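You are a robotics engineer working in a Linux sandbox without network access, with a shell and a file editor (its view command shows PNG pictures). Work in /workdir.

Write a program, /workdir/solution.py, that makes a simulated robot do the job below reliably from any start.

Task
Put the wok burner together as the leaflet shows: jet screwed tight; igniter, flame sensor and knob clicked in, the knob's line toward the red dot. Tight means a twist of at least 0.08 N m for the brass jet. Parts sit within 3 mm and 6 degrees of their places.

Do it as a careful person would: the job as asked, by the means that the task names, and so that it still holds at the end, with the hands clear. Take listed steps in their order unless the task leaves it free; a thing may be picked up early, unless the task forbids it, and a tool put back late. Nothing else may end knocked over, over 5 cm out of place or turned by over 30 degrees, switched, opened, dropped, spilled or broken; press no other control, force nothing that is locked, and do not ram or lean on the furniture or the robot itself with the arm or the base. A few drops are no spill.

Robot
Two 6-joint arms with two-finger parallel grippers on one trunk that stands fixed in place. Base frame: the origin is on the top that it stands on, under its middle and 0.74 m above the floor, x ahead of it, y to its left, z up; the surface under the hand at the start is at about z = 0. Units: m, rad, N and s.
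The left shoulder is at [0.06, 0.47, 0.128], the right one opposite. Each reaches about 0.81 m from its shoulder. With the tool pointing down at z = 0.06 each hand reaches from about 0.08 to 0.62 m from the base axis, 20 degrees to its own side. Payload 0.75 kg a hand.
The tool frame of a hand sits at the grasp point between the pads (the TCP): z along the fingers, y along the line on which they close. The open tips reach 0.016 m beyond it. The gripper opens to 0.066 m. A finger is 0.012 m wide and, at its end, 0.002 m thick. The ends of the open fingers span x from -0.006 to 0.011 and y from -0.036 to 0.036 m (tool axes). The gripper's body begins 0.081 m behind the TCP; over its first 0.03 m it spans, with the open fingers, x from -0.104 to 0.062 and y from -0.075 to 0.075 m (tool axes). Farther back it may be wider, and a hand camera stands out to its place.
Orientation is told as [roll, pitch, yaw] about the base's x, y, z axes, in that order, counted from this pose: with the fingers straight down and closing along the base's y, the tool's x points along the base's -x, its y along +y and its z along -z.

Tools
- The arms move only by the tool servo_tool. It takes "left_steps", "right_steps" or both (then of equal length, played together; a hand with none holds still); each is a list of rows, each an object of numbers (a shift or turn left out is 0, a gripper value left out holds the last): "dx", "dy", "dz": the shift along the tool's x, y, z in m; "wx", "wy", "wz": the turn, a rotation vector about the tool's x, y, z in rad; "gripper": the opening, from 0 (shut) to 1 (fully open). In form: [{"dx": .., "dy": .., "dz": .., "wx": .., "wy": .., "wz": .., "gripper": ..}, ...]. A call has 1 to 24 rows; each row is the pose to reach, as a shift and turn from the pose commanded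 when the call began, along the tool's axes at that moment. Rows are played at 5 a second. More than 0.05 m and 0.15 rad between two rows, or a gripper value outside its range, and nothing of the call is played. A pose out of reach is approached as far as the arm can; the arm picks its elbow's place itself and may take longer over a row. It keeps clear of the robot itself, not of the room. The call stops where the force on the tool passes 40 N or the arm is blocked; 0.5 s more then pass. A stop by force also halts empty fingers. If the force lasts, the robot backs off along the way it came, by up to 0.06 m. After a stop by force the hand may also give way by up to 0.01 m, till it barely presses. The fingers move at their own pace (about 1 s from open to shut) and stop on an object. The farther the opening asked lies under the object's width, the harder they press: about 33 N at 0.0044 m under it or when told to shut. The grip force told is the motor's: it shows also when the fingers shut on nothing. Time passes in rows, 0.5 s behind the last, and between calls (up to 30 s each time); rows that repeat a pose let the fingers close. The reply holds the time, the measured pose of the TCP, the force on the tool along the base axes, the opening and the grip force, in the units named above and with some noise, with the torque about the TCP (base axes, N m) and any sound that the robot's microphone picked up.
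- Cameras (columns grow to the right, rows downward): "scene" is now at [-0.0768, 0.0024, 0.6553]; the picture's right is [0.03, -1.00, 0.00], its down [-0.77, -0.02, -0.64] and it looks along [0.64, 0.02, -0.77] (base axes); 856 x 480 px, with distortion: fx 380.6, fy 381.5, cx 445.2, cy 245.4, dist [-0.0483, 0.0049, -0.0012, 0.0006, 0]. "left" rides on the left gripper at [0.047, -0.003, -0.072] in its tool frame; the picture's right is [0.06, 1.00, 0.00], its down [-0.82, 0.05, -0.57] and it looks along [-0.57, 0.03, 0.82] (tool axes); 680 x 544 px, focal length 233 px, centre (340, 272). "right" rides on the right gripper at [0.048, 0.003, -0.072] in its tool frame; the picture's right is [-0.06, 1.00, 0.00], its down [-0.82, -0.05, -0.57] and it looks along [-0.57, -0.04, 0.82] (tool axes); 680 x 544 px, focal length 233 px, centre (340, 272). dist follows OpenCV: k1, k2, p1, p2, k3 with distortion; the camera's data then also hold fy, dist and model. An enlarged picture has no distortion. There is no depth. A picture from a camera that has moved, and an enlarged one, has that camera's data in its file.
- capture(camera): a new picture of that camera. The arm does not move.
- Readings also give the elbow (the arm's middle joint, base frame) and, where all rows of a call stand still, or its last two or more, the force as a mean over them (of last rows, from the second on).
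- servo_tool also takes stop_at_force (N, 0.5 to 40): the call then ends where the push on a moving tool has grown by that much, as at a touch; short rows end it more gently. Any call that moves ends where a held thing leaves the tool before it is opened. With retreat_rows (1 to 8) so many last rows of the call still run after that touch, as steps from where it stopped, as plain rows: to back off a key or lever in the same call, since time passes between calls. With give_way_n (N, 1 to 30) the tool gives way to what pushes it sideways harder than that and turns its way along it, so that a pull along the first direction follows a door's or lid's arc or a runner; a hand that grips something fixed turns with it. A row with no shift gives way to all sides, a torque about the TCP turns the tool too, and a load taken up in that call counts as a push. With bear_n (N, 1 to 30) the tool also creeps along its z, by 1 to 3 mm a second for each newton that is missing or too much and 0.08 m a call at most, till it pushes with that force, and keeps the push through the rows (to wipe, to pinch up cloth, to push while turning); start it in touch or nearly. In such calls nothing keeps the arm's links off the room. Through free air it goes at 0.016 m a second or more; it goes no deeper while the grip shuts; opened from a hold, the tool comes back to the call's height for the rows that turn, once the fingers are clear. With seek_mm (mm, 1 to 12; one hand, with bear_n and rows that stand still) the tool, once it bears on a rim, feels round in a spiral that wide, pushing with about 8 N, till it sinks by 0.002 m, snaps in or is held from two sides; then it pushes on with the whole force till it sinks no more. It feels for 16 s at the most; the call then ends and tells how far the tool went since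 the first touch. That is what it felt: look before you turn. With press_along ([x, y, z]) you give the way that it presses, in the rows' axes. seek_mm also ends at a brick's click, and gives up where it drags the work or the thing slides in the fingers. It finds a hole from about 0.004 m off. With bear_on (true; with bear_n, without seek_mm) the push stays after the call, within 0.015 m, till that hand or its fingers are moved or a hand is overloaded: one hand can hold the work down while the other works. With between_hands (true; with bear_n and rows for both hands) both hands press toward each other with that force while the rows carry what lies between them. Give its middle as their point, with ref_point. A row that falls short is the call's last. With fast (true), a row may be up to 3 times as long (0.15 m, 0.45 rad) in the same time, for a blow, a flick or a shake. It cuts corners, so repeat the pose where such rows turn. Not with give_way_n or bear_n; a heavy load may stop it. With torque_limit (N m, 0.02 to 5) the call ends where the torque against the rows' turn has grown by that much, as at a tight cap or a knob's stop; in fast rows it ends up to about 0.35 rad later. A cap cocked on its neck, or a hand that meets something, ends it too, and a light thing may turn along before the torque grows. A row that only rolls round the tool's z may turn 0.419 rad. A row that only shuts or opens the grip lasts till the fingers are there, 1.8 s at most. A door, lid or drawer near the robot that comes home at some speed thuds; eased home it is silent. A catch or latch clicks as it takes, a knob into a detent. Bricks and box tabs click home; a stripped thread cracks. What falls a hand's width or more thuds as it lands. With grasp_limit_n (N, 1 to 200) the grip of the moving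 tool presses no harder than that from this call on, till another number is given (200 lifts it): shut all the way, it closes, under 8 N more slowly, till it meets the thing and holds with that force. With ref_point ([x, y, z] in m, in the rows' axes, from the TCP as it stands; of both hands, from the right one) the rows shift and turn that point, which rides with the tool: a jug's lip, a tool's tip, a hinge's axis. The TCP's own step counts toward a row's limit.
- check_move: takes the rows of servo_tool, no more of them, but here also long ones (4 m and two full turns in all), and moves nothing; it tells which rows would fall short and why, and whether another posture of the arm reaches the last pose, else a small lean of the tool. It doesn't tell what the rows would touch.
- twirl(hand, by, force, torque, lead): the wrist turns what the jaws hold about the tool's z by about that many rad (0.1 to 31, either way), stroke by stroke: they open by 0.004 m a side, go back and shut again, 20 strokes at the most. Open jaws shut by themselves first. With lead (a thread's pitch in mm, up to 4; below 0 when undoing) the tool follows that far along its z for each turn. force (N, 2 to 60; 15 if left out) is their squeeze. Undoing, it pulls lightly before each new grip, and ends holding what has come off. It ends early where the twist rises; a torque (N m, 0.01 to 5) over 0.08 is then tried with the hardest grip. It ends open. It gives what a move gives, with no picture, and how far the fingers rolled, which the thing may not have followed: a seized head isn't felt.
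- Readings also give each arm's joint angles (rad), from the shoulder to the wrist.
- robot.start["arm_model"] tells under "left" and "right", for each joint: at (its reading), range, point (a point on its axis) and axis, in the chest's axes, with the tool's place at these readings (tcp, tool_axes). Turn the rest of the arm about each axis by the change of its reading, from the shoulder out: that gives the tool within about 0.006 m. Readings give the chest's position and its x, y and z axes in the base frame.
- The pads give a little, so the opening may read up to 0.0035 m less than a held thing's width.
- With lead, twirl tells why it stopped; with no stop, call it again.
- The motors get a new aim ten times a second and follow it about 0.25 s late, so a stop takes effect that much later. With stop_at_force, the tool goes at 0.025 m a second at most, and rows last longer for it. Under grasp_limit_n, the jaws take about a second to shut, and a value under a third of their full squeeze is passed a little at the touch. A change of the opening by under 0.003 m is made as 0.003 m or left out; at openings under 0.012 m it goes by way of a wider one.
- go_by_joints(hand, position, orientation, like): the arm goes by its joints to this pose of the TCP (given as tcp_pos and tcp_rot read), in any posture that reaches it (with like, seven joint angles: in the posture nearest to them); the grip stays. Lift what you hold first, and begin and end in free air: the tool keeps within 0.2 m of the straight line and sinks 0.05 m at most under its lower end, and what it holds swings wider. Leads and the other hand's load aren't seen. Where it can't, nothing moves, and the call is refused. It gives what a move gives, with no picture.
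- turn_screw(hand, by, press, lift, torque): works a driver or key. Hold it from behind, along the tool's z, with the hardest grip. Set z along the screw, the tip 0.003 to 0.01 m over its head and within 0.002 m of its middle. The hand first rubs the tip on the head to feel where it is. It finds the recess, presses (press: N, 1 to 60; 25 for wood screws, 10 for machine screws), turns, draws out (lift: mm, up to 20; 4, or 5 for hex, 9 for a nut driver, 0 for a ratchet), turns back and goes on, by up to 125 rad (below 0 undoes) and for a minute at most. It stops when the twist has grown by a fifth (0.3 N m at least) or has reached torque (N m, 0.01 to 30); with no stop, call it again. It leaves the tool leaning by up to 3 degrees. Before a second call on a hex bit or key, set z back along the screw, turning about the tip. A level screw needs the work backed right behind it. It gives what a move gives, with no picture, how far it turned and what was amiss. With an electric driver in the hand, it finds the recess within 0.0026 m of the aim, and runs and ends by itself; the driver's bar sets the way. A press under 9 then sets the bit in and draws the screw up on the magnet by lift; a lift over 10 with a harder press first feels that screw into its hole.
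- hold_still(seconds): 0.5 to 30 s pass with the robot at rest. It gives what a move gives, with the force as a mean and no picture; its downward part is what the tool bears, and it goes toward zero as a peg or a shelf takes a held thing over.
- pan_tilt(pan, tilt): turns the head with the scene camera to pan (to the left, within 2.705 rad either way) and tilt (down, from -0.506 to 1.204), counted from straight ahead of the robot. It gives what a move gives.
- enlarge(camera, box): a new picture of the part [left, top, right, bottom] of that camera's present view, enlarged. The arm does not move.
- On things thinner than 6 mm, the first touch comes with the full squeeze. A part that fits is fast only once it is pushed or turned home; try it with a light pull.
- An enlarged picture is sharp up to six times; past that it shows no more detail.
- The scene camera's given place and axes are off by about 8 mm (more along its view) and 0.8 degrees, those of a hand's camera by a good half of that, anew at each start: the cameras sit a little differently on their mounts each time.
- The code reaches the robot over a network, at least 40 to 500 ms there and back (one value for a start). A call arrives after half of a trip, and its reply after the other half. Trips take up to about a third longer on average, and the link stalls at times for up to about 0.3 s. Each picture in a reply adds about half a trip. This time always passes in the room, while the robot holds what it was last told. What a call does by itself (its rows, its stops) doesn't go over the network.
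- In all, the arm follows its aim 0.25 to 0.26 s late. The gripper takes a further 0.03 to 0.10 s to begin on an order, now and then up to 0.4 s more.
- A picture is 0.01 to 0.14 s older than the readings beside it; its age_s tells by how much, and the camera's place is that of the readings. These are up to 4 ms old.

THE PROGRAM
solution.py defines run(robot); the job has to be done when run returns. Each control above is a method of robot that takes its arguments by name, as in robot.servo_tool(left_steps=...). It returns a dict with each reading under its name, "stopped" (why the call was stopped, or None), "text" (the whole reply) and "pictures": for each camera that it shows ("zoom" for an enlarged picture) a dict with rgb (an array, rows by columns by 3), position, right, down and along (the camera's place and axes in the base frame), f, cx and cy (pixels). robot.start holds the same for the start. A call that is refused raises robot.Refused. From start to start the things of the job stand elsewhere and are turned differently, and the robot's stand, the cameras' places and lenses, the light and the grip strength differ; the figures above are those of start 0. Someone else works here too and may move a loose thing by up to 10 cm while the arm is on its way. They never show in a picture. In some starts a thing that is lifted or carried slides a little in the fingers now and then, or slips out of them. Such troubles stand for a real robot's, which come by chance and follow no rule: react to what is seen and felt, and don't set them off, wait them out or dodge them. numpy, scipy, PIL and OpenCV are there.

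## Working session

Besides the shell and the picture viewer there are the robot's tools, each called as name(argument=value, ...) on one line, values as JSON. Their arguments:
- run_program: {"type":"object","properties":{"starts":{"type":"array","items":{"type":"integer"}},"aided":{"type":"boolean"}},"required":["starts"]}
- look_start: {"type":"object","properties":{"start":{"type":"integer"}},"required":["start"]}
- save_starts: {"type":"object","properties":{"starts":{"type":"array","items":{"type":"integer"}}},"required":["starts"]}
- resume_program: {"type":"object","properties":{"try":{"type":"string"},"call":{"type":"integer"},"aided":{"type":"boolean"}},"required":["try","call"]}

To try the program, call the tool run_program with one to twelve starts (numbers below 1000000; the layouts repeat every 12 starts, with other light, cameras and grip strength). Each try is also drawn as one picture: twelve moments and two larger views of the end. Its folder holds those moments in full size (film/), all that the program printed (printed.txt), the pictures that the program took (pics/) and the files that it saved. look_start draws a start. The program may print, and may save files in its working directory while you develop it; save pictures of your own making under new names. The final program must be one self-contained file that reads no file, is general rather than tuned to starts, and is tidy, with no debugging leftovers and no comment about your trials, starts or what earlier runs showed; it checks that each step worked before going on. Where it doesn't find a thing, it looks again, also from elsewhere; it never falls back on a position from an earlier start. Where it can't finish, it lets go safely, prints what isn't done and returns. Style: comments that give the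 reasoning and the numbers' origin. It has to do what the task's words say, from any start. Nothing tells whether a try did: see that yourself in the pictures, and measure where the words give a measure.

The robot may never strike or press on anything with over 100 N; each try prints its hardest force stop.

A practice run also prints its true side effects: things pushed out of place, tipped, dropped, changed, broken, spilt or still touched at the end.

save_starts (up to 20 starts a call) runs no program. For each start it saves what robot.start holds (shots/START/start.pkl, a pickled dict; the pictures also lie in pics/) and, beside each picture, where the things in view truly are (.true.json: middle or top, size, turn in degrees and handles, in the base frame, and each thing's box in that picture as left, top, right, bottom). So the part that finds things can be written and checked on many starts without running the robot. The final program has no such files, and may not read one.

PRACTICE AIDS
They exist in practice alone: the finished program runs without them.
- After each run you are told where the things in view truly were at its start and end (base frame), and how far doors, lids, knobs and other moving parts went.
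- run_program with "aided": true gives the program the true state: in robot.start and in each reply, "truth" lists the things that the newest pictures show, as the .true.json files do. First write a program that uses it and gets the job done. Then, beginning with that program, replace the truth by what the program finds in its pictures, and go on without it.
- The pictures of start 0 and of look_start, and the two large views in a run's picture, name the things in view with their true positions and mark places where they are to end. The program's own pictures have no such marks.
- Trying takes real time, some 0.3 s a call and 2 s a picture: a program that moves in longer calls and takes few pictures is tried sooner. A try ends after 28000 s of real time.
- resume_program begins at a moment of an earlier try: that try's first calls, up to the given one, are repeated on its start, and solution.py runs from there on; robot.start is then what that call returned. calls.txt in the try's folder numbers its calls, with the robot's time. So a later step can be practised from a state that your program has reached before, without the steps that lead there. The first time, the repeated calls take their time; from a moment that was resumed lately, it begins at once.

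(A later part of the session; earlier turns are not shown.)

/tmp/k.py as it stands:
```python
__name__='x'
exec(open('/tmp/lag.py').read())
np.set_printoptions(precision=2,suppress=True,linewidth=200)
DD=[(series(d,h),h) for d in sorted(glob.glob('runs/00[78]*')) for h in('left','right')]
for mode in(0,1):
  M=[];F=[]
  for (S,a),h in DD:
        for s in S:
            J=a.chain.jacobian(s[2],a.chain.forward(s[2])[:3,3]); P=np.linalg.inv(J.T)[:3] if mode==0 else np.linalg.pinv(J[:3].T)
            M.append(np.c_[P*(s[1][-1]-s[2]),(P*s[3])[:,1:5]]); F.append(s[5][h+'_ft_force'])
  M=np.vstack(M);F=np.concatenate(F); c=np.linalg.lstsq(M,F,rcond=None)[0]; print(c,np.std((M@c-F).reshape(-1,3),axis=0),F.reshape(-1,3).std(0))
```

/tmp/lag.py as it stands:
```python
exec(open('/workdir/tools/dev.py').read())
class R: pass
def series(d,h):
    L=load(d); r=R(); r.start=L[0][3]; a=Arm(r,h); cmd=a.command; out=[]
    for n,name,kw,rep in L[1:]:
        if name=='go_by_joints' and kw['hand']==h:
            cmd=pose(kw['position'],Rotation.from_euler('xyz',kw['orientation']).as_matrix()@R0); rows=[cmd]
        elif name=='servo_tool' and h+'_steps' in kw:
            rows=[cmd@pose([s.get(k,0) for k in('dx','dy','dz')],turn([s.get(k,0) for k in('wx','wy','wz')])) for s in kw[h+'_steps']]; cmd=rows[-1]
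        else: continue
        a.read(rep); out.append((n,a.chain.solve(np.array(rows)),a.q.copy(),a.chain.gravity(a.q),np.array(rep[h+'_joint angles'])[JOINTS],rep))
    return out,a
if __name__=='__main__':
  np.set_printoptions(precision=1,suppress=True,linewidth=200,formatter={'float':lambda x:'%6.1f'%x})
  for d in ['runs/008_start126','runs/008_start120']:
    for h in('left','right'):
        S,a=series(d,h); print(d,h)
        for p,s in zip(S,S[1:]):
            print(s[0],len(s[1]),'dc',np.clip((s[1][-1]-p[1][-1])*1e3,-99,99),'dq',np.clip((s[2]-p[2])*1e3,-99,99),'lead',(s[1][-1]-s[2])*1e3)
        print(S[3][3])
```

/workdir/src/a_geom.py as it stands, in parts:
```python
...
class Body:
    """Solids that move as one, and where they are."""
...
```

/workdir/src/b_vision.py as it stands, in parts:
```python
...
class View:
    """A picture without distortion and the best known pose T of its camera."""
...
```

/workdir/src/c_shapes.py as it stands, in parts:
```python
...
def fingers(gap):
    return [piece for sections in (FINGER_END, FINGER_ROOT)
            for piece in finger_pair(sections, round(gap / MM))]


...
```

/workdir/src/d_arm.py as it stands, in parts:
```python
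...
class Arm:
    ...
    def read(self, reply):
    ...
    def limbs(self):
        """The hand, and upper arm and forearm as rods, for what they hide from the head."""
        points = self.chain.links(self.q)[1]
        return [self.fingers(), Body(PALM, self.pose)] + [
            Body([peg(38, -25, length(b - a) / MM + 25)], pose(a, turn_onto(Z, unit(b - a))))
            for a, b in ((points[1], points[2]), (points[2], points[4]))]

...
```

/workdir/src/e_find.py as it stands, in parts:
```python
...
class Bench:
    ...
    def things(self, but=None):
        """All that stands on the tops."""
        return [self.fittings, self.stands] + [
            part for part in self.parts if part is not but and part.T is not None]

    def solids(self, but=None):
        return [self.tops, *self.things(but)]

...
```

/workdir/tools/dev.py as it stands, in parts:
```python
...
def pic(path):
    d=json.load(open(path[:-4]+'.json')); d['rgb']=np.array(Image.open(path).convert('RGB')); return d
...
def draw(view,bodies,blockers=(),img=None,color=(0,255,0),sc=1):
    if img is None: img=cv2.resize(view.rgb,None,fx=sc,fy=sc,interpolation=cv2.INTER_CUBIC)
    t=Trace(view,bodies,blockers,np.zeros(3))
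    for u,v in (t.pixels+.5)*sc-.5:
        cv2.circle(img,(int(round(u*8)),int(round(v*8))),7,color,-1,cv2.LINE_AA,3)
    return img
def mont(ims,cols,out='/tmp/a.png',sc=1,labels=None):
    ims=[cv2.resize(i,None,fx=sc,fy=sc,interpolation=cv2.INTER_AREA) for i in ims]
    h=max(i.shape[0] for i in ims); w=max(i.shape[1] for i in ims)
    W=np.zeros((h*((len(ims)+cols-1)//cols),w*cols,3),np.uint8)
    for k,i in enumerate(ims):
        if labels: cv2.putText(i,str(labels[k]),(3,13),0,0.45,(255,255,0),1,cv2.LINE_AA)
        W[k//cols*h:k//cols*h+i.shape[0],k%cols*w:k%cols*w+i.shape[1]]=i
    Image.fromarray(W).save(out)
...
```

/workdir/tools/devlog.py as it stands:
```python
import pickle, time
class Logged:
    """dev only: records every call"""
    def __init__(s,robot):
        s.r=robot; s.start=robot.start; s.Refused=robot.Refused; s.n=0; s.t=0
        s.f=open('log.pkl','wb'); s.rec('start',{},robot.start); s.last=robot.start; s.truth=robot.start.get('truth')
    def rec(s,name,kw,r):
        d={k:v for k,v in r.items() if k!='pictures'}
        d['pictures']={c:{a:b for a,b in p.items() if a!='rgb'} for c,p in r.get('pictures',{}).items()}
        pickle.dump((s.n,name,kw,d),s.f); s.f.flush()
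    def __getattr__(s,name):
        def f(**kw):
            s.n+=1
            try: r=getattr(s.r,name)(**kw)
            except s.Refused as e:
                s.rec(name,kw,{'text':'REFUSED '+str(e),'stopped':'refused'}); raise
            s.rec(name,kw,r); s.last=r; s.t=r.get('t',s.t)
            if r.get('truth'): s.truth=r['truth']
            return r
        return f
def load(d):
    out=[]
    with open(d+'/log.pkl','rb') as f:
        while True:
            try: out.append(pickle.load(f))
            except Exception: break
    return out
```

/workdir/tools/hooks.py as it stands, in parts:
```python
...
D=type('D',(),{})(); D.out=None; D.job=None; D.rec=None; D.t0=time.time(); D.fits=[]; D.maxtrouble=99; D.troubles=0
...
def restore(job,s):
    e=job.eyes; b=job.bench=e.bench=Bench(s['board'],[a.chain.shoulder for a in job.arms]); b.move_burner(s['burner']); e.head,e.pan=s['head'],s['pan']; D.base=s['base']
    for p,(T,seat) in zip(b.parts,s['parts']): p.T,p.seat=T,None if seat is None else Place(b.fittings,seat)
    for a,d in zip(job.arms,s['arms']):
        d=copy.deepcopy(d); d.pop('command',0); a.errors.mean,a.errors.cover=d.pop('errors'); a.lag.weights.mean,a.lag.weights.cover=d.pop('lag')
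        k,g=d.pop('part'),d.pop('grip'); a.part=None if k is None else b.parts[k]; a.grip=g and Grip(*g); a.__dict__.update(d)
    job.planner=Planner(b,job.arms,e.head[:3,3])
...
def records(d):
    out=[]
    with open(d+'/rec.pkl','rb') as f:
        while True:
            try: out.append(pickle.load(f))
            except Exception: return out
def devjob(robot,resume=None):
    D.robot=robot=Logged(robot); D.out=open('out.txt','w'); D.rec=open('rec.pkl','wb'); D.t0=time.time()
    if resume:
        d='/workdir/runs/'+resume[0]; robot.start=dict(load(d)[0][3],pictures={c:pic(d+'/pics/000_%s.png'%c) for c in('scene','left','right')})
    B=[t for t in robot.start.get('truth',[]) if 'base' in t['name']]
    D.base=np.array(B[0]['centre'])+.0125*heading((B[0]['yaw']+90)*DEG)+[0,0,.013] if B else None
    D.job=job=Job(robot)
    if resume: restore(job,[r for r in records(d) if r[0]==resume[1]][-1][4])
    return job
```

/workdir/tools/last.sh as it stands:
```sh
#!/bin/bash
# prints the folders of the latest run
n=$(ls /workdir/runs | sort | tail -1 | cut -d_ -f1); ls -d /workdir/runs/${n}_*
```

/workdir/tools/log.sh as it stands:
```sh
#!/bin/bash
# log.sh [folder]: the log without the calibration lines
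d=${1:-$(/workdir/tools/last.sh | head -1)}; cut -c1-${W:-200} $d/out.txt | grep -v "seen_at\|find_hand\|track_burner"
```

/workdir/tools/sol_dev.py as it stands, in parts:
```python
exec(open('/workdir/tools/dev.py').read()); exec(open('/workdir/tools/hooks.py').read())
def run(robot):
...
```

run_program(starts=[120,125,127,130], aided=true)

```text
start 120: the program ran to its end; ended at 368 s after 242 calls; force stops 0; side effects: none; picture: runs/021_start120/film.png
truly, at the start (base frame, m): grey mixing tube middle [0.274, 0.262, 0.017], turned -40.0 degrees; grey burner head middle [0.428, 0.256, 0.016], turned -93.0 degrees; large brass flame ring middle [0.423, 0.433, 0.01], turned 141.0 degrees; black cover ring middle [0.249, 0.425, 0.01], turned 109.0 degrees; small brass crown middle [0.303, -0.154, 0.013], turned -93.0 degrees; black centre disc middle [0.299, -0.239, 0.011], turned -93.0 degrees; black pan support arm middle [0.433, -0.15, 0.043], turned -3.0 degrees; black pan support arm middle [0.431, -0.21, 0.043], turned -3.0 degrees; black pan support arm middle [0.428, -0.27, 0.043], turned -3.0 degrees; black pan support arm middle [0.425, -0.33, 0.043], turned -3.0 degrees; green bezel middle [0.3, -0.329, 0.014], turned -93.0 degrees; brass jet middle [0.201, -0.178, 0.012], turned -89.0 degrees; white igniter middle [0.247, -0.155, 0.01], turned -96.0 degrees; copper flame sensor middle [0.18, -0.39, 0.002], turned -96.0 degrees; black control knob middle [0.135, -0.27, 0.003], turned 133.0 degrees; steel burner base middle [0.347, 0.044, 0.036], turned -93.0 degrees
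truly, at the end (base frame, m): grey mixing tube middle [0.274, 0.262, 0.017], turned -40.0 degrees; grey burner head middle [0.428, 0.256, 0.016], turned -93.0 degrees; large brass flame ring middle [0.423, 0.433, 0.01], turned 141.0 degrees; black cover ring middle [0.249, 0.425, 0.01], turned 109.0 degrees; small brass crown middle [0.303, -0.154, 0.013], turned -93.0 degrees; black centre disc middle [0.299, -0.239, 0.011], turned -93.0 degrees; black pan support arm middle [0.434, -0.15, 0.043], turned -3.0 degrees; black pan support arm middle [0.431, -0.21, 0.043], turned -3.0 degrees; black pan support arm middle [0.428, -0.27, 0.043], turned -3.0 degrees; black pan support arm middle [0.425, -0.33, 0.043], turned -3.0 degrees; green bezel middle [0.3, -0.329, 0.014], turned -93.0 degrees; brass jet middle [0.36, 0.044, 0.061], turned 5.0 degrees; white igniter middle [0.363, 0.113, 0.071], turned 71.0 degrees; copper flame sensor middle [0.18, -0.391, 0.001], turned -87.0 degrees; black control knob middle [0.135, -0.27, 0.003], turned 133.0 degrees; dark slat middle [0.294, -0.759, 0.001], turned -91.0 degrees
the right arm refused: it found no way there; nothing moved; trying again
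the right arm refused: it found no way there; nothing moved; trying again
the right arm refused: it found no way there; nothing moved; trying again

start 125: the program ran to its end; ended at 373 s after 272 calls; force stops 1, the hardest at 53 N; side effects: none; picture: runs/021_start125/film.png
truly, at the start (base frame, m): grey mixing tube middle [0.237, 0.244, 0.02], turned 160.0 degrees; grey burner head middle [0.507, 0.25, 0.018], turned -84.0 degrees; large brass flame ring middle [0.456, 0.452, 0.013], turned -3.0 degrees; black cover ring middle [0.244, 0.378, 0.013], turned -12.0 degrees; small brass crown middle [0.336, -0.152, 0.016], turned -92.0 degrees; black centre disc middle [0.346, -0.259, 0.013], turned 132.0 degrees; black pan support arm middle [0.466, -0.148, 0.046], turned -2.0 degrees; black pan support arm middle [0.463, -0.208, 0.046], turned -2.0 degrees; black pan support arm middle [0.461, -0.268, 0.046], turned -2.0 degrees; black pan support arm middle [0.458, -0.328, 0.046], turned -2.0 degrees; green bezel middle [0.333, -0.327, 0.017], turned -92.0 degrees; brass jet middle [0.188, -0.072, 0.003], turned 153.0 degrees; white igniter middle [0.166, -0.148, 0.001], turned 30.0 degrees; copper flame sensor middle [0.184, -0.387, 0.001], turned -14.0 degrees; black control knob middle [0.144, -0.329, 0.006], turned 5.0 degrees; steel burner base middle [0.378, 0.046, 0.039], turned -92.0 degrees
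truly, at the end (base frame, m): grey mixing tube middle [0.237, 0.244, 0.02], turned 160.0 degrees; grey burner head middle [0.507, 0.25, 0.018], turned -84.0 degrees; large brass flame ring middle [0.456, 0.452, 0.013], turned -3.0 degrees; black cover ring middle [0.244, 0.378, 0.013], turned -12.0 degrees; small brass crown middle [0.336, -0.152, 0.016], turned -92.0 degrees; black centre disc middle [0.346, -0.259, 0.013], turned 132.0 degrees; black pan support arm middle [0.466, -0.148, 0.046], turned -2.0 degrees; black pan support arm middle [0.463, -0.208, 0.046], turned -2.0 degrees; black pan support arm middle [0.461, -0.268, 0.046], turned -2.0 degrees; black pan support arm middle [0.458, -0.328, 0.046], turned -2.0 degrees; green bezel middle [0.333, -0.328, 0.017], turned -92.0 degrees; brass jet middle [0.391, 0.045, 0.064], turned 159.0 degrees; white igniter middle [0.394, 0.114, 0.074], turned -128.0 degrees; copper flame sensor middle [0.184, -0.387, 0.001], turned -14.0 degrees; black control knob middle [0.144, -0.329, 0.006], turned 5.0 degrees; dark slat middle [0.33, -0.758, 0.004], turned -90.0 degrees
the right arm was stopped in row 1 (right hand): the force on the tool passed its limit at 53 N (the readings are from after the stop); the commanded pose is now the measured one; trying again
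the right arm refused: it found no way there; nothing moved; trying again
the right arm refused: it found no way there; nothing moved; trying again

start 127: the program ran to its end; ended at 778 s after 742 calls; force stops 0; side effects: none; picture: runs/021_start127/film.png
truly, at the start (base frame, m): grey mixing tube middle [0.174, 0.269, 0.008], turned -121.0 degrees; grey burner head middle [0.447, 0.259, 0.019], turned -96.0 degrees; large brass flame ring middle [0.475, 0.446, 0.014], turned 164.0 degrees; black cover ring middle [0.298, 0.418, 0.013], turned 139.0 degrees; small brass crown middle [0.352, -0.369, 0.016], turned 149.0 degrees; black centre disc middle [0.295, -0.168, 0.014], turned -172.0 degrees; black pan support arm middle [0.432, -0.147, 0.046], turned -6.0 degrees; black pan support arm middle [0.426, -0.206, 0.046], turned -6.0 degrees; black pan support arm middle [0.42, -0.266, 0.046], turned -6.0 degrees; black pan support arm middle [0.414, -0.326, 0.046], turned -6.0 degrees; green bezel middle [0.289, -0.319, 0.018], turned -96.0 degrees; brass jet middle [0.148, -0.121, 0.004], turned 115.0 degrees; white igniter middle [0.272, -0.229, 0.013], turned 5.0 degrees; copper flame sensor middle [0.174, -0.278, 0.013], turned 139.0 degrees; black control knob middle [0.134, -0.221, 0.006], turned 69.0 degrees; steel burner base middle [0.355, 0.052, 0.039], turned -96.0 degrees
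truly, at the end (base frame, m): grey mixing tube middle [0.368, 0.052, 0.065], turned 174.0 degrees; grey burner head middle [0.368, 0.052, 0.083], turned -96.0 degrees; large brass flame ring middle [0.367, 0.052, 0.091], turned 107.0 degrees; black cover ring middle [0.367, 0.052, 0.097], turned 87.0 degrees; small brass crown middle [0.368, 0.052, 0.093], turned -179.0 degrees; black centre disc middle [0.367, 0.052, 0.102], turned -15.0 degrees; black pan support arm middle [0.432, -0.147, 0.046], turned -6.0 degrees; black pan support arm middle [0.426, -0.206, 0.046], turned -6.0 degrees; black pan support arm middle [0.42, -0.266, 0.046], turned -6.0 degrees; black pan support arm middle [0.338, 0.089, 0.094], turned 127.0 degrees; green bezel middle [0.289, -0.318, 0.018], turned -96.0 degrees; brass jet middle [0.367, 0.052, 0.065], turned 29.0 degrees; white igniter middle [0.374, 0.12, 0.075], turned -135.0 degrees; copper flame sensor middle [0.361, -0.017, 0.075], turned -99.0 degrees; black control knob middle [0.134, -0.221, 0.006], turned 69.0 degrees; dark slat middle [0.262, -0.748, 0.004], turned -94.0 degrees
the pan support does not go in; trying again
the pan support is not where it was seen; trying again
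no hand can bring the pan support to its place; trying again

start 130: the program ran to its end; ended at 235 s after 141 calls; force stops 0; side effects: none; picture: runs/021_start130/film.png
truly, at the start (base frame, m): grey mixing tube middle [0.22, 0.256, 0.017], turned -13.0 degrees; grey burner head middle [0.449, 0.295, 0.016], turned -92.0 degrees; large brass flame ring middle [0.497, 0.463, 0.011], turned 180.0 degrees; black cover ring middle [0.336, 0.485, 0.01], turned 33.0 degrees; small brass crown middle [0.328, -0.116, 0.013], turned -92.0 degrees; black centre disc middle [0.366, -0.202, 0.011], turned 148.0 degrees; black pan support arm middle [0.458, -0.111, 0.043], turned -2.0 degrees; black pan support arm middle [0.456, -0.171, 0.043], turned -2.0 degrees; black pan support arm middle [0.454, -0.231, 0.043], turned -2.0 degrees; black pan support arm middle [0.451, -0.291, 0.043], turned -2.0 degrees; green bezel middle [0.326, -0.291, 0.015], turned -92.0 degrees; brass jet middle [0.16, -0.088, 0.001], turned -130.0 degrees; white igniter middle [0.179, -0.18, -0.002], turned -68.0 degrees; copper flame sensor middle [0.209, -0.363, -0.002], turned -47.0 degrees; black control knob middle [0.163, -0.311, 0.003], turned 105.0 degrees; steel burner base middle [0.37, 0.083, 0.036], turned -92.0 degrees
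truly, at the end (base frame, m): grey mixing tube middle [0.22, 0.256, 0.017], turned -13.0 degrees; grey burner head middle [0.449, 0.295, 0.016], turned -92.0 degrees; large brass flame ring middle [0.497, 0.463, 0.011], turned 180.0 degrees; black cover ring middle [0.336, 0.485, 0.01], turned 33.0 degrees; small brass crown middle [0.328, -0.116, 0.013], turned -92.0 degrees; black centre disc middle [0.366, -0.202, 0.011], turned 148.0 degrees; black pan support arm middle [0.458, -0.111, 0.043], turned -2.0 degrees; black pan support arm middle [0.456, -0.171, 0.043], turned -2.0 degrees; black pan support arm middle [0.454, -0.231, 0.043], turned -2.0 degrees; black pan support arm middle [0.451, -0.291, 0.043], turned -2.0 degrees; green bezel middle [0.326, -0.291, 0.015], turned -92.0 degrees; brass jet middle [0.383, 0.082, 0.062], turned -103.0 degrees; white igniter middle [0.179, -0.18, -0.002], turned -68.0 degrees; copper flame sensor middle [0.209, -0.363, -0.002], turned -47.0 degrees; black control knob middle [0.163, -0.311, 0.003], turned 105.0 degrees; steel burner base middle [0.37, 0.083, 0.036], turned -92.0 degrees
no hand can bring the igniter to its place; trying again
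no hand can bring the igniter to its place; trying again
no hand can bring the igniter to its place; trying again
```

```bash
cd /workdir; tail -24 /tmp/top.txt; for d in $(tools/last.sh); do echo $d; grep -h "=====\|RECOVER\| roll " $d/out.txt | cut -c1-230; done
```

```text
top - 02:36:12 up  2:30,  0 users,  load average: 0.07, 0.22, 0.11
Tasks: 95 total, 1 running, 94 sleep, 0 d-sleep, 0 stopped, 0 zombie
%Cpu(s):  0.0 us,  0.0 sy,  0.0 ni,100.0 id,  0.0 wa,  0.0 hi,  0.0 si,  0.0 st 
MiB Mem :   3984.7 total,   2751.0 free,   1052.6 used,    404.0 buff/cache     
MiB Swap:      0.0 total,      0.0 free,      0.0 used.   2932.1 avail Mem 

  PID USER      PR  NI    VIRT    RES    SHR S  %CPU  %MEM     TIME+ COMMAND
  444 root      20   0   20732  15072   5556 S   5.0   0.4   0:23.26 python3.13
    1 root      10 -10   70772  17208  10192 S   0.0   0.4   0:22.92 process_a+
    2 root      20   0       0      0      0 S   0.0   0.0   0:00.00 kthreadd
    3 root      20   0       0      0      0 S   0.0   0.0   0:00.00 pool_work+
    4 root       0 -20       0      0      0 I   0.0   0.0   0:00.00 kworker/R+
top - 02:37:12 up  2:31,  0 users,  load average: 0.09, 0.20, 0.10
Tasks: 95 total, 2 running, 93 sleep, 0 d-sleep, 0 stopped, 0 zombie
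%Cpu(s): 52.5 us,  0.0 sy,  0.0 ni, 47.5 id,  0.0 wa,  0.0 hi,  0.0 si,  0.0 st 
MiB Mem :   3984.7 total,   2805.5 free,   1051.8 used,    350.5 buff/cache     
MiB Swap:      0.0 total,      0.0 free,      0.0 used.   2933.0 avail Mem 

  PID USER      PR  NI    VIRT    RES    SHR S  %CPU  %MEM     TIME+ COMMAND
 4387 agent     20   0  575320 265112  57960 R 100.0   6.5   0:18.15 python3.13
 4388 agent     20   0   20560  16896   8768 S   9.9   0.4   0:00.65 python3.13
 1683 root      20   0       0      0      0 I   5.0   0.0   0:15.83 kdamond.0
 4391 agent     20   0  520276 210100  58064 S   5.0   5.1   0:20.22 python3.13
    1 root      10 -10   71380  17820  10192 S   0.0   0.4   0:23.09 process_a+
/workdir/runs/021_start120
  97   139 roll False q6 -2.59 tq [0.27, 0.17, 0.0] gf 25.7 [ 0.2 -0.2  7.8] F[0.0, -1.7, -0.9] gap 16.6   (0.0s) 
 103   160 roll False q6 -2.59 tq [0.19, 0.19, 0.04] gf 26.5 [ 2.6 -1.8 11.3] F[-0.3, -2.8, -6.5] gap 16.5   (0.0s) 
 109   176 roll False q6 -2.59 tq [-0.21, -0.24, 0.01] gf 26.0 [-1.1  0.3  7.5] F[4.5, -5.8, -0.3] gap 16.6   (0.0s) 
 115   194 roll True q6 -0.95 tq [-0.05, -0.03, -0.16] gf 26.3 [-0.2 -0.4  8.3] F[-1.9, 2.2, 0.3] gap 16.9 stopped in row 18 (left hand): the torque grew by the amount asked; the commanded pose is now the measured one  (0.0s) 
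 121   203 roll True q6 2.35 tq [-0.27, -0.12, -0.09] gf 25.8 [-0.2 -1.7 10.4] F[-1.4, 0.6, 0.4] gap 16.6 stopped in row 3 (left hand): the torque grew by the amount asked; the commanded pose is now the measured one  (0.0s) 
 130   211 install ======== jet DONE wall 349 0.68/831 0.71/1241 0.65/355 0.66/866 0.71/1313 0.65/402 (4.8s) 
 222   328 install ======== igniter DONE wall 498 0.64/702 0.71/691 0.57/243 0.65/701 0.71/819 0.60/213 (7.1s) 
 231   346 RECOVER <run_path>.Trouble: the right arm refused: it found no way there; nothing moved
 237   360 RECOVER <run_path>.Trouble: the right arm refused: it found no way there; nothing moved
 242   368 RECOVER <run_path>.Trouble: the right arm refused: it found no way there; nothing moved
 242   368 install ======== flame sensor FAILED wall 540 0.71/152 0.55/154 0.75/154 0.62/136 0.74/152 0.62/139 (14.8s) 
/workdir/runs/021_start125
 109   149 roll False q6 -2.59 tq [-0.25, -0.09, 0.01] gf 30.8 [-0.4  0.2  8.6] F[-1.2, 1.2, 0.2] gap 16.6   (0.0s) 
 115   163 roll False q6 -2.59 tq [0.3, -0.08, 0.05] gf 31.0 [ 1.6 -0.5 12.1] F[1.9, -1.5, -9.1] gap 16.4   (0.0s) 
 121   178 roll False q6 -2.59 tq [0.23, 0.15, 0.04] gf 30.9 [ 0.7 -0.2  8.2] F[0.4, -0.7, 2.2] gap 16.7   (0.0s) 
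 127   192 roll True q6 -1.44 tq [0.02, 0.03, -0.21] gf 30.9 [ 1.1  1.8 10.3] F[2.9, -3.5, 3.0] gap 16.4 stopped in row 20 (left hand): the torque grew by the amount asked; the commanded pose is now the measured one  (0.0s) 
 133   201 roll True q6 2.51 tq [-0.28, 0.02, -0.15] gf 31.5 [-0.3 -0.1  9.6] F[-5.7, 8.0, -1.8] gap 16.8 stopped in row 3 (left hand): the torque grew by the amount asked; the commanded pose is now the measured one  (0.0s) 
 142   210 install ======== jet DONE wall 325 0.69/810 0.70/1191 0.66/400 0.67/826 0.69/1227 0.73/407 (4.3s) 
 170   249 RECOVER <run_path>.Stopped: the right arm was stopped in row 1 (right hand): the force on the tool passed its limit at 53 N (the readings are from after the stop); the commanded pose is now the measured one
 263   350 install ======== igniter DONE wall 480 0.63/668 0.72/633 0.58/248 0.63/670 0.71/653 0.62/214 (6.3s) 
 267   363 RECOVER <run_path>.Trouble: the right arm refused: it found no way there; nothing moved
 272   372 RECOVER <run_path>.Trouble: the right arm refused: it found no way there; nothing moved
 272   372 install ======== flame sensor FAILED wall 506 0.64/153 0.43/121 0.63/155 0.41/132 (11.8s) 
/workdir/runs/021_start127
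 104   136 roll False q6 -2.59 tq [-0.04, 0.08, 0.05] gf 31.8 [0.  0.1 7.4] F[0.0, -0.7, -0.2] gap 16.5   (0.0s) 
 110   151 roll False q6 -2.59 tq [0.11, 0.14, 0.04] gf 31.8 [ 2.2 -0.7  9.6] F[7.1, -8.0, 0.6] gap 16.5   (0.0s) 
 116   167 roll False q6 -2.59 tq [-0.26, -0.06, 0.06] gf 31.9 [-2.3  0.9  6.1] F[2.0, -3.4, 11.0] gap 16.5   (0.0s) 
 122   185 roll True q6 -1.04 tq [0.27, 0.23, -0.16] gf 30.3 [-0.9 -0.7  7.7] F[3.5, -3.0, 4.0] gap 16.8 stopped in row 19 (left hand): the torque grew by the amount asked; the commanded pose is now the measured one  (0.0s) 
 128   194 roll True q6 2.17 tq [-0.26, -0.06, -0.13] gf 31.7 [-0.4 -0.3  8.9] F[-3.2, 3.3, -1.5] gap 16.5 stopped in row 3 (left hand): the torque grew by the amount asked; the commanded pose is now the measured one  (0.0s) 
 137   202 install ======== jet DONE wall 361 0.69/859 0.69/1212 0.63/356 0.66/862 0.70/1233 0.65/406 (5.7s) 
 214   285 install ======== igniter DONE wall 491 0.66/750 0.66/783 0.61/249 0.66/778 0.67/848 0.66/214 (3.0s) 
 285   364 install ======== flame sensor DONE wall 614 0.69/893 0.74/756 0.68/247 0.69/898 0.74/756 0.66/247 (3.9s) 
 318   397 install ======== mixing tube DONE wall 657 0.71/800 0.70/1532 0.80/650 0.70/1032 0.70/1731 0.71/596 (1.8s) 
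 346   420 install ======== burner head DONE wall 697 0.72/780 0.71/1351 0.63/1475 0.72/863 0.72/1716 0.61/2005 (2.4s) 
 386   457 install ======== flame ring DONE wall 760 0.71/1594 0.70/2019 0.77/935 0.58/1645 0.61/2718 0.75/952 (3.7s) 
 441   504 install ======== cover ring DONE wall 839 0.63/1430 0.60/1726 0.64/1103 0.60/1356 0.57/2374 0.68/1305 (2.8s) 
 493   554 install ======== crown DONE wall 910 0.62/1493 0.64/1571 0.84/643 0.62/1809 0.67/2411 0.80/659 (3.6s) 
 530   590 install ======== centre disc DONE wall 958 0.69/1775 0.48/292 0.48/292 0.56/853 0.69/2224 0.58/447 (2.7s) 
 726   758 RECOVER <run_path>.Trouble: the pan support does not go in
 733   771 RECOVER <run_path>.Trouble: the pan support is not where it was seen
 742   777 RECOVER <run_path>.Trouble: no hand can bring the pan support to its place
 742   777 install ======== pan support FAILED wall 1260 0.43/122 0.36/130 0.24/40 0.24/47 0.26/49 0.14/59 (12.2s) 
/workdir/runs/021_start130
 104   152 roll False q6 -2.59 tq [-0.3, -0.04, 0.06] gf 33.1 [-0.8  0.5  7.6] F[1.2, -1.9, -0.5] gap 16.5   (0.0s) 
 110   169 roll False q6 -2.59 tq [0.12, 0.13, 0.02] gf 33.2 [ 0.8 -0.2  9.6] F[2.7, -2.6, 0.6] gap 16.3   (0.0s) 
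 116   185 roll False q6 -2.59 tq [-0.29, -0.16, 0.07] gf 32.8 [-0.3  0.2  9. ] F[-4.9, 5.0, -5.5] gap 16.5   (0.0s) 
 122   199 roll True q6 -0.75 tq [0.25, 0.15, -0.09] gf 32.7 [0.4 0.5 9.7] F[-0.2, -0.1, 0.8] gap 16.7 stopped in row 17 (left hand): the torque grew by the amount asked; the commanded pose is now the measured one  (0.0s) 
 128   208 roll True q6 2.50 tq [-0.12, -0.11, -0.13] gf 32.3 [ 0.3 -1.6 10.8] F[-0.3, 0.6, -0.6] gap 16.5 stopped in row 3 (left hand): the torque grew by the amount asked; the commanded pose is now the measured one  (0.0s) 
 137   217 install ======== jet DONE wall 337 0.70/835 0.70/1235 0.64/391 0.70/816 0.69/1221 0.72/407 (3.9s) 
 137   217 RECOVER <run_path>.Trouble: no hand can bring the igniter to its place
 139   227 RECOVER <run_path>.Trouble: no hand can bring the igniter to its place
 141   235 RECOVER <run_path>.Trouble: no hand can bring the igniter to its place
 141   235 install ======== igniter FAILED wall 366  (18.1s) 
```

```bash
cd /workdir; W=190 tools/log.sh runs/021_start125 | awk '$1>=142 && $1<=180'; W=190 tools/log.sh runs/021_start125 | awk '$1>=263';  W=190 tools/log.sh runs/021_start120 | awk '$1>=222 && $1<232'; python3 - <<'EOF'
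exec(open('/workdir/tools/dev.py').read())
for d in ('021_start120','021_start125'):
    for n,name,kw,r in load('/workdir/runs/'+d):
        if r.get('stopped')=='refused': print(n,np.round(kw['position'],3),np.round(kw['orientation'],2),np.round(kw['like'],2),r['text'])
EOF
```

```text
 142   210 measure left jet at [-0.2  0.   3.9] tilt 0.4 yaw -134.8 ERR [-0.5  0.5  0.4] tilt 0/0 0.67/826 0.69/1227 0.73/407 (0.3s) 
 142   210 install ======== jet DONE wall 325 0.69/810 0.70/1191 0.66/400 0.67/826 0.69/1227 0.73/407 (4.3s) 
 142   210 leg igniter n36 tot 6.5 | R th60 [lean-39 c0.8] [lean60 c2.7]  (2.2s) 
 145   224 travel right miss [ 3.  -1.7 -3.4 -0.   0.   0.3]  (0.1s) 
 146   224 inspect right igniter at [-198.7 -191.9  -51.8] tilt 87.2 yaw -152.4 ERR [ 0.4 -0.2  0.1] tilt 87/90 0.54/150 0.47/153 0.54/152 0.67/153 0.47/157 0.54/153 (0.7s) 
 146   224 leg igniter n4 tot 4.5 | R th52 [lean-35 c0.5] [lean52 c1.0]  (0.1s) 
 147   227 travel right miss [ 2.5 -1.6 -2.9  0.1  0.1  0.1]  (0.0s) 
 148   227 inspect right igniter at [-199.2 -192.   -49.8] tilt 92.1 yaw 32.0 ERR [-0.1 -0.3  0.4] tilt 92/90 0.56/155 0.47/158 (0.1s) 
 150   229 move right miss [-0.3 -0.1 -0.1 -0.   0.  -0.1] F[-0.3, 1.3, 4.7] gap 24.5   (0.0s) 
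 151   229 inspect right igniter at [-198.8 -191.6  -52. ] tilt 87.0 yaw -147.8 ERR [0.4 0.1 0. ] tilt 87/90 0.69/153 0.53/155 (0.1s) 
 153   232 move right miss [-2.7 -1.5  2.  -0.  -0.1  0.1] F[-13.1, -20.4, 21.0] gap 25.8   (0.0s) 
 169   248 approach right miss [-1.5 -1.   1.9  0.3 -0.1 -0.2] F[-15.5, -24.8, 26.3] gap 25.8   (0.0s) 
 170   249 jaws F[0.4, 5.8, -0.8] gap 22.6 stops so far: 1, the hardest at 53 N stopped in row 1 (right hand): the force on the tool passed its limit at 53 N (the readings are from after the
 170   249 take igniter 0.47/157 0.54/153 0.56/155 0.47/158 0.69/153 0.53/155 (3.4s)  !!the right arm was stopped in row 1 (right hand): the force on the tool passed its limit at 53 N (the r
 170   249 RECOVER <run_path>.Stopped: the right arm was stopped in row 1 (right hand): the force on the tool passed its limit at 53 N (the readings are from after the stop); the commanded p
 172   251 move right miss [ 0.8  0.4 -1.4  0.1 -0.   0.1] F[1.8, 9.6, -5.5] gap 23.3 stops so far: 1, the hardest at 53 N  (0.0s) 
 172   251 leg igniter n38 tot 5.6 | R th-45 [lean42 c1.0] [lean-45 c1.6]  (0.3s) 
 174   258 travel right miss [ 0.6 -0.4 -4.7 -1.2 -0.3  0.5]  (0.1s) 
 175   258 inspect right igniter at [-200.5 -189.6  -51.3] tilt 88.7 yaw 31.9 ERR [-1.1 -1.   0.2] tilt 89/90 0.74/128 0.41/146 (0.1s) 
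 177   261 move right miss [ 1.1 -0.8 -4.4 -0.9 -0.1  0.4] F[-1.4, 1.6, 3.7] gap 23.3 stops so far: 1, the hardest at 53 N  (0.0s) 
 178   261 inspect right igniter at [-200.  -189.6  -51.5] tilt 89.1 yaw 31.6 ERR [-0.7 -0.9 -0.1] tilt 89/90 0.75/126 0.51/145 (0.1s) 
 180   263 move right miss [0.5 2.7 0.2 0.2 0.  0. ] F[-3.5, -7.4, 5.8] gap 23.3 stops so far: 1, the hardest at 53 N  (0.0s) 
      jet ERR [-0.5 -0.2  0.3] tilt 1/0
      igniter ERR [-0.2  1.3  1.8] tilt 99/90
      flame sensor ERR [-0.8  0.2  0.5] tilt 87/90
      mixing tube ERR [-0.5 -0.  -0.1] tilt 0/0
      burner head ERR [0.1 0.  0.5] tilt 0/0
      flame ring ERR [-0.7  0.3  0.4] tilt 0/0
      cover ring ERR [-1.2 -0.3  0.3] tilt 0/0
      crown ERR [-1.  -0.2  0. ] tilt 0/0
      centre disc ERR [ 0.6 -0.2  1. ] tilt 1/0
      pan support ERR [ 0.4  0.4 -0.4] tilt 0/0
      pan support ERR [-0.2  0.4 -0.4] tilt 0/0
      pan support ERR [ 0.3  0.3 -0.4] tilt 0/0
      pan support ERR [-0.2  0.3 -0.4] tilt 0/0
      bezel ERR [-0.2 -0.1  0.7] tilt 0/0
      knob ERR [-0.2  0.5  0.3] tilt 1/0
 263   350 measure left igniter at [ 0.1 69.   1. ] tilt 0.4 yaw -134.6 ERR [-0.5  0.3 -0.5] tilt 0/0 0.63/670 0.71/653 0.62/214 (0.3s) 
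 263   350 install ======== igniter DONE wall 480 0.63/668 0.72/633 0.58/248 0.63/670 0.71/653 0.62/214 (6.3s) 
 263   350 leg flame sensor n690 tot 11.9 | R th-98 [lean-18 c2.9] [-120. -182.  -39.][lean-8 c0.6] | R th-52 [lean38 c1.3] [lean-52 c1.1]  (5.9s) 
 265   363 travel right miss [-0.4  0.2  1.6 -0.  -0.7  0.2]  (0.1s) 
 266   363 inspect right flame sensor at [-168.1 -445.7  -51.4] tilt 89.3 yaw -99.3 ERR [ 0.2 -0.9 -0. ] tilt 89/90 0.64/153 0.43/121 (0.1s) 
 267   363 move right miss [ 2.1 -6.8 28.7  0.6  1.5 -1.8] F[7.9, -2.8, -0.2] gap 23.8 stops so far: 1, the hardest at 53 N  (0.0s)  !!the right arm refused: it found no way there; nothing m
 267   363 take flame sensor 0.64/153 0.43/121 (6.1s)  !!the right arm refused: it found no way there; nothing moved
 267   363 RECOVER <run_path>.Trouble: the right arm refused: it found no way there; nothing moved
 269   366 move right miss [ 0.3  0.3  1.8  0.2 -0.5 -0.1] F[0.9, 2.6, -7.8] gap 23.8 stops so far: 1, the hardest at 53 N  (0.0s) 
 269   366 leg flame sensor n607 tot 12.2 | R th-98 [lean-17 c3.2] [-120. -182.  -39.][lean-8 c0.6] | R th-52 [lean38 c1.3] [lean-52 c1.0]  (5.6s) 
 270   372 travel right miss [-0.4 -1.9  7.9  0.3  1.2 -1. ]  (0.0s) 
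 271   372 inspect right flame sensor at [-168.  -446.1  -51.1] tilt 89.0 yaw -97.8 ERR [ 0.2 -1.3  0.4] tilt 89/90 0.63/155 0.41/132 (0.1s) 
 272   372 move right miss [ 1.7 -9.4 33.6  0.2  0.8 -1.1] F[-1.1, -2.0, 6.4] gap 23.8 stops so far: 1, the hardest at 53 N  (0.0s)  !!the right arm refused: it found no way there; nothing m
 272   372 take flame sensor 0.63/155 0.41/132 (5.7s)  !!the right arm refused: it found no way there; nothing moved
 272   372 RECOVER <run_path>.Trouble: the right arm refused: it found no way there; nothing moved
 272   372 install ======== flame sensor FAILED wall 506 0.64/153 0.43/121 0.63/155 0.41/132 (11.8s) 
 222   328 measure left igniter at [-0.1 69.   1.1] tilt 0.1 yaw -119.8 ERR [-0.8 -0.7 -0.4] tilt 0/0 0.65/701 0.71/819 0.60/213 (0.3s) 
 222   328 install ======== igniter DONE wall 498 0.64/702 0.71/691 0.57/243 0.65/701 0.71/819 0.60/213 (7.1s) 
 222   328 leg flame sensor n68 tot 4.3 | R th38 [lean-27 c0.6] [lean38 c0.7]  (0.5s) 
 224   337 travel right miss [-0.4 -0.2 -0.6 -0.1  0.2 -0.2]  (0.1s) 
 225   337 inspect right flame sensor at [-153.  -424.7  -38.5] tilt 114.5 yaw 165.8 ERR [ 2.6 -1.   1.1] tilt 114/113 0.59/145 0.71/156 (0.1s) 
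 225   337 leg flame sensor n416 tot 9.7 | R th-120 [lean-14 c0.2] [-102.  -45.    6.][lean-30 c0.8] | R th30 [lean-60 c2.4] [lean30 c0.3]  (4.7s) 
 226   344 travel right miss [-1.1  0.  -0.7 -0.2  0.   0.1]  (0.0s) 
 227   344 inspect right flame sensor at [-153.5 -423.7  -39. ] tilt 113.4 yaw -72.4 ERR [ 2.3 -0.3  1. ] tilt 113/113 0.66/152 0.47/154 (0.1s) 
 229   346 move right miss [-1.1 -0.7 -0.9 -0.2  0.2 -0.2] F[2.1, -0.6, 5.2] gap 23.8   (0.0s) 
 230   346 inspect right flame sensor at [-153.1 -423.5  -39.3] tilt 113.4 yaw -72.4 ERR [ 2.7 -0.1  0.7] tilt 113/113 0.71/152 0.55/154 (0.1s) 
 231   346 move right miss [ 3.2  0.4 17.1 -0.   0.2 -0.1] F[2.1, -0.6, 5.2] gap 23.8   (0.0s)  !!the right arm refused: it found no way there; nothing moved
 231   346 take flame sensor 0.59/145 0.71/156 0.66/152 0.47/154 0.71/152 0.55/154 (5.5s)  !!the right arm refused: it found no way there; nothing moved
 231   346 RECOVER <run_path>.Trouble: the right arm refused: it found no way there; nothing moved
231 [ 0.18 -0.39  0.01] [0.23 0.12 1.38] [ 0.51 -0.17  0.    2.62  0.07  0.95 -0.91] REFUSED it found no way there; nothing moved
237 [ 0.19 -0.4   0.03] [-0.25 -0.11 -1.76] [ 0.43 -0.24  0.    2.6   0.07  1.04  2.17] REFUSED it found no way there; nothing moved
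242 [ 0.19 -0.4   0.03] [-0.24 -0.11 -1.77] [ 0.44 -0.24  0.    2.6   0.07  1.04  2.18] REFUSED it found no way there; nothing moved
267 [ 0.19 -0.39  0.03] [ 0.3   0.19 -0.26] [ 0.08 -0.41  0.    2.76  0.44  0.92  0.07] REFUSED it found no way there; nothing moved
272 [ 0.19 -0.39  0.03] [ 0.3   0.2  -0.25] [ 0.07 -0.4   0.    2.76  0.44  0.92  0.06] REFUSED it found no way there; nothing moved
```

```bash
cd /workdir; W=200 tools/log.sh runs/021_start127 | awk '$1>=530 && $1<=680'
```

```text
 530   590 measure right centre disc at [ 0.3  0.2 44.6] tilt 1.1 yaw -149.8 ERR [0.2 0.6 1.3] tilt 1/0 0.56/853 0.69/2224 0.58/447 (0.5s) 
 530   590 install ======== centre disc DONE wall 958 0.69/1775 0.48/292 0.48/292 0.56/853 0.69/2224 0.58/447 (2.7s) 
 530   590 leg pan support n16 tot 6.4 | R th-45 [lean-45 c1.6] [lean-45 c1.7]  (0.2s) 
 531   594 travel right miss [ 0.8  0.8  0.1  0.2 -0.2  0.1]  (0.0s) 
 532   594 inspect right pan support at [ 110.4 -371.2  -45.6] tilt 1.0 yaw -0.2 ERR [-1.7 -0.1 -1.2] tilt 1/0 0.88/90 (0.1s) 
 534   596 move right miss [-0.6 -0.9 -3.3 -0.3  0.4 -0.1] F[-7.2, -4.2, 1.8] gap 22.0   (0.0s) 
 535   596 inspect right pan support at [ 110.6 -371.2  -45.3] tilt 0.8 yaw -0.1 ERR [-1.5 -0.1 -0.9] tilt 1/0 0.94/82 (0.1s) 
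 537   598 move right miss [-0.9 -0.8 -1.6 -0.2 -0.  -0.2] F[-6.9, -2.7, 1.4] gap 22.0   (0.0s) 
 553   613 approach right miss [-0.7 -0.5 -1.8 -0.2 -0.1 -0.1] F[-6.5, -3.4, 2.4] gap 22.0   (0.0s) 
 554   614 jaws F[-7.5, -3.1, 1.1] gap 9.6   (0.0s) 
 555   616 feel right miss [-2.1 -0.2 -1.5  0.1  0.2  0.2] F[1.0, 0.3, -9.4] gap 9.6   (0.0s) 
 555   616 take pan support 0.88/90 0.94/82 (0.4s) 
 557   626 travel right miss [ 0.5 -0.3 -1.1  3.6 -1.7 -0.1]  (0.5s) 
 560   626 measure right pan support at [-74.5  81.3  31.7] tilt 3.4 yaw 134.7 ERR [ 0.1  0.4 -1.1] tilt 3/4 inhand [ 1.6 -0.6 -0.9  0.5 -0.8  0.2] 0.57/1292 0.45/548 0.65/195 (0.4s) 
 576   641 approach right miss [ 0.2 -0.8 -3.9  1.5 -0.7 -0.3] F[4.8, 5.6, 1.5] gap 9.6   (0.1s) 
 579   641 measure right pan support at [-79.6  75.5  17.3] tilt 2.2 yaw 135.1 ERR [-2.6 -0.3 -0.9] tilt 2/2 inhand [ 3.6 -4.2 -0.6  2.5  0.3  2.2] 0.57/1156 0.51/426 0.62/224 (0.4s) 
 595   657 approach right miss [-0.6  0.1  4.1  0.3 -0.4  0. ] F[-5.7, -9.2, -1.5] gap 9.6   (0.1s) 
 598   657 measure right pan support at [-76.3  76.9  24.4] tilt 0.7 yaw 135.1 ERR [-2.1 -0.1 -0.9] tilt 1/3 inhand [ 3.4 -4.1 -0.7  2.5  0.2  2. ] 0.56/1205 0.47/504 0.56/234 (0.4s) 
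 599   660 feel right miss [ 0.   0.7 20.2  1.7 -0.2 -0.1] F[12.0, 15.1, 7.7] gap 9.6   (0.0s) 
 600   662 feel right miss [ 0.1 -0.7  0.3  0.4 -0.5  0. ] F[-9.7, -13.0, -3.6] gap 9.6   (0.0s) 
 603   662 measure right pan support at [-76.5  75.7  25.2] tilt 0.1 yaw 135.1 ERR [-2.   0.2 -1.1] tilt 0/3 inhand [ 3.4 -5.1 -1.   3.1  0.1  2.6] 0.56/1216 0.45/520 0.58/195 (0.4s) 
 619   677 approach right miss [ 0.2 -0.  -1.2 -0.2 -0.  -0.1] F[4.1, 6.9, -5.7] gap 9.6   (0.0s) 
 622   677 measure right pan support at [-75.4  77.2  19.5] tilt 0.9 yaw 135.0 ERR [-2.2  0.2 -0.7] tilt 1/3 inhand [ 3.6 -4.1 -1.5  2.5 -0.1  2. ] 0.57/1179 0.49/424 0.56/235 (0.4s) 
 638   692 approach right miss [ 0.8 -0.2 -2.5  0.2  0.4 -0.1] F[9.4, 9.9, 9.5] gap 9.6   (0.0s) 
 641   692 measure right pan support at [-77.2  76.   18. ] tilt 1.5 yaw 134.9 ERR [-2.8  0.5 -0.7] tilt 1/2 inhand [ 4.2 -5.6 -1.6  3.3  0.2  2.9] 0.57/1162 0.49/405 0.61/209 (0.4s) 
 653   704 approach right miss [ 0.2 -0.1 -2.3 -0.2  0.1  0.1] F[12.5, 20.1, -1.2] gap 9.6   (0.0s) 
 656   704 measure right pan support at [-74.6  77.   18.1] tilt 1.5 yaw 135.4 ERR [-1.8  0.9 -1. ] tilt 1/4 inhand [ 4.  -3.8 -2.1  2.4 -0.3  1.7] 0.57/1144 0.51/404 0.61/223 (0.4s) 
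 657   707 feel right miss [ 0.8  0.3 20.6  1.9 -0.5 -0.2] F[12.1, 15.8, 7.6] gap 9.6   (0.0s) 
 658   709 feel right miss [ 0.5 -0.3 -1.2  0.3 -0.2  0. ] F[-7.4, -11.5, -2.7] gap 9.6   (0.0s) 
 661   709 measure right pan support at [-75.6  76.2  22.7] tilt 0.5 yaw 135.1 ERR [-1.4  0.6 -0.5] tilt 0/3 inhand [ 3.1 -3.8 -2.1  2.5 -0.7  1.8] 0.57/1192 0.48/437 0.60/219 (0.4s) 
 665   713 approach right miss [-0.   0.3 -0.7 -0.  -0.  -0.2] F[12.3, 17.0, -2.1] gap 9.6   (0.0s) 
 668   713 measure right pan support at [-77.5  76.6  19.8] tilt 0.8 yaw 134.9 ERR [-2.4  0.1 -0.7] tilt 1/2 inhand [ 3.8 -5.1 -2.2  3.2 -0.4  2.4] 0.57/1170 0.50/400 0.58/195 (0.4s) 
 676   721 approach right miss [ 0.1  0.1 -1.7 -0.1  0.1  0.1] F[12.6, 20.0, -0.7] gap 9.6   (0.0s) 
 679   721 measure right pan support at [-75.4  77.1  18.5] tilt 0.9 yaw 135.0 ERR [-2.3  0.1 -0.7] tilt 1/3 inhand [ 3.6 -3.8 -2.5  2.4 -0.7  1.8] 0.58/1143 0.50/411 0.59/223 (0.4s) 
```

```bash
cd /workdir; ls runs/021_start127/pics | awk 'NR%2==0' | tail -100 | tr '\n' ' ' | cut -c1-900; echo; sed -n 555,562p runs/021_start127/calls.txt | cut -c1-150; du -sh runs/021_start127; cat tools/k.py | head -5
```

```text
399_zoom.png 416_left.png 417_zoom.png 418_zoom.png 425_left.png 426_zoom.png 427_zoom.png 429_zoom.png 432_zoom.png 438_left.png 439_zoom.png 440_zoom.png 454_left.png 455_zoom.png 456_zoom.png 473_left.png 474_zoom.png 475_zoom.png 481_left.png 482_zoom.png 483_zoom.png 487_zoom.png 490_zoom.png 496_right.png 497_zoom.png 498_zoom.png 511_right.png 512_zoom.png 513_zoom.png 527_right.png 528_zoom.png 529_zoom.png 535_right.png 536_zoom.png 537_zoom.png 539_zoom.png 542_zoom.png 550_right.png 551_zoom.png 552_zoom.png 565_right.png 566_zoom.png 567_zoom.png 573_right.png 574_zoom.png 575_zoom.png 577_zoom.png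 580_zoom.png 604_right.png 605_zoom.png 606_zoom.png 624_right.png 625_zoom.png 626_zoom.png 643_right.png 644_zoom.png 645_zoom.png 648_right.png 649_zoom.png 650_zoom.png 668_right.png 669_zoom.png 670_zoom.png 687_right.png 688_zoom.png 689_zoom.png 703_right.png 704_zoom.png 70

555 616.2 s servo_tool
556 622.1 s servo_tool
557 625.6 s servo_tool
558 625.7 s capture
559 625.8 s enlarge
560 625.9 s enlarge
561 627.1 s go_by_joints
562 628.2 s hold_still
120M	runs/021_start127
exec(open('/workdir/tools/dev.py').read())
class Chain:
    def __init__(s,start,h):
        m=start['arm_model'][h]; ix=[0,1,3,4,5,6]; c=np.array(start['chest position'])
        s.at=np.array(m['at'])[ix]; s.p=np.array(m['point'])[ix]+c; s.ax=unit(np.array(m['axis'])[ix])
```

```bash
cd /workdir; cat > tools/replay.py <<'EOF'
# dev only: replays a logged inspect / measure offline
exec(open('/workdir/tools/dev.py').read()); exec(open('/workdir/tools/hooks.py').read())
_cache={}
def runlog(run):
    if run not in _cache:
        d='/workdir/runs/'+run; L=load(d); files=sorted(glob.glob(d+'/pics/*.png'),key=lambda f:int(os.path.basename(f).split('_')[0]))
        groups=[list(g) for _,g in itertools.groupby(files,key=lambda f:os.path.basename(f).split('_')[0])]
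        withp=[e[0] for e in L if e[3].get('pictures')]
        _cache[run]=L,dict(zip(withp,groups)),records(d)
    return _cache[run]
class Replay:
    Refused=RuntimeError
    def __init__(s,run,n,first=None):
        s.L,s.files,_=runlog(run); s.n=n; s.t=0; L0,f0,_=runlog(first or run)
        s.start=dict(L0[0][3],pictures={f.split('_')[-1][:-4]:pic(f) for f in f0[0]}); s.truth=s.start.get('truth')
    def reply(s,n):
        r=s.L[n][3]
        if r.get('truth'): s.truth=r['truth']
        return dict(r,pictures={f.split('_')[-1][:-4]:pic(f) for f in s.files.get(n,[])})
    def __getattr__(s,name):
        def f(**kw):
            s.n+=1; assert s.L[s.n][1]==name,(s.n,s.L[s.n][1],name); return s.reply(s.n)
        return f
VIEWS=[]
_vi=View.__init__
def _view(self,*a): _vi(self,*a); VIEWS.append(self)
View.__init__=_view
def setup(run,end,kinds=('inspect','measure'),first=None):
    """job in the state before the record that ends at call `end`"""
    rec=[r for r in runlog(run)[2] if r[1]==end and r[2] in kinds][0]
    D.robot=Replay(run,rec[0],first); D.out=sys.stdout; D.rec=None; D.job=job=Job(D.robot); restore(job,rec[4]); VIEWS.clear()
    args=[[a for a in job.arms if a.name==x[1]][0] if isinstance(x,tuple) and x[0]=='arm' else job.bench.parts[x[1]] if isinstance(x,tuple) and x[0]=='part' else x for x in rec[3]]
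    return job,rec,args
def redo(run,end,first=None):
    job,rec,args=setup(run,end,first=first)
    try: getattr(job.eyes,rec[2])(*args)
    except Trouble as e: print('TROUBLE',e)
    return job,args[0],args[1],list(VIEWS)
def show(run,ends,sc=.7,first=None,out='/tmp/a.png',cols=3):
    ims=[]
    for end in ends:
        job,arm,part,views=redo(run,end,first)
        for v in views:
            im=draw(v,[job.bench.fittings],job.bench.things()[1:]+job.eyes.limbs(),color=(255,0,255))
            draw(v,[Body(fingers(arm.gap)[:2],arm.pose)],job.bench.things(),im,(0,200,255))
            if part.T is not None: draw(v,[part],job.bench.solids(part)+job.eyes.limbs(),im)
            ims.append(im)
    mont(ims,cols,out,sc)
if __name__=='__main__' and len(sys.argv)>2: show(sys.argv[1],[int(x) for x in sys.argv[2:]])
EOF
python3 tools/replay.py 021_start127 560 603 535 | cut -c1-200
```

```text
 560     0 track_burner [-0.5  1.7  0.   0.   0.   0.4] 0.57/1292 (0.2s) 
 560     0    seen_at right [-0.4  0.5  0.5  0.2 -0.2 -0.1] left [-0.1 -0.   0.2  0.2 -0.2 -0.1]
 560     0 find_hand True 0.45/548 (0.2s) 
 560     0 measure right pan support at [-74.5  81.3  31.7] tilt 3.4 yaw 134.7 ERR [ 0.1  0.4 -1.1] tilt 3/4 0.57/1292 0.45/548 0.65/195 (0.5s) 
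 603     0 track_burner [-0.6  1.8  0.   0.   0.   0.4] 0.56/1216 (0.1s) 
 603     0    seen_at right [-0.2 -0.1 -0.1  0.2 -0.3 -0.1] left [-0.1 -0.1 -0.1  0.2 -0.2 -0. ]
 603     0 find_hand True 0.45/520 (0.2s) 
 603     0 measure right pan support at [-76.   75.9  25.1] tilt 0.4 yaw 135.1 ERR [-1.8  0.3 -1.1] tilt 0/3 0.56/1216 0.45/520 0.58/206 (0.4s) 
 535     0 inspect right pan support at [ 110.6 -371.2  -45.3] tilt 0.8 yaw -0.1 ERR [-1.5 -0.1 -0.9] tilt 1/0 0.94/82 (0.1s) 
```

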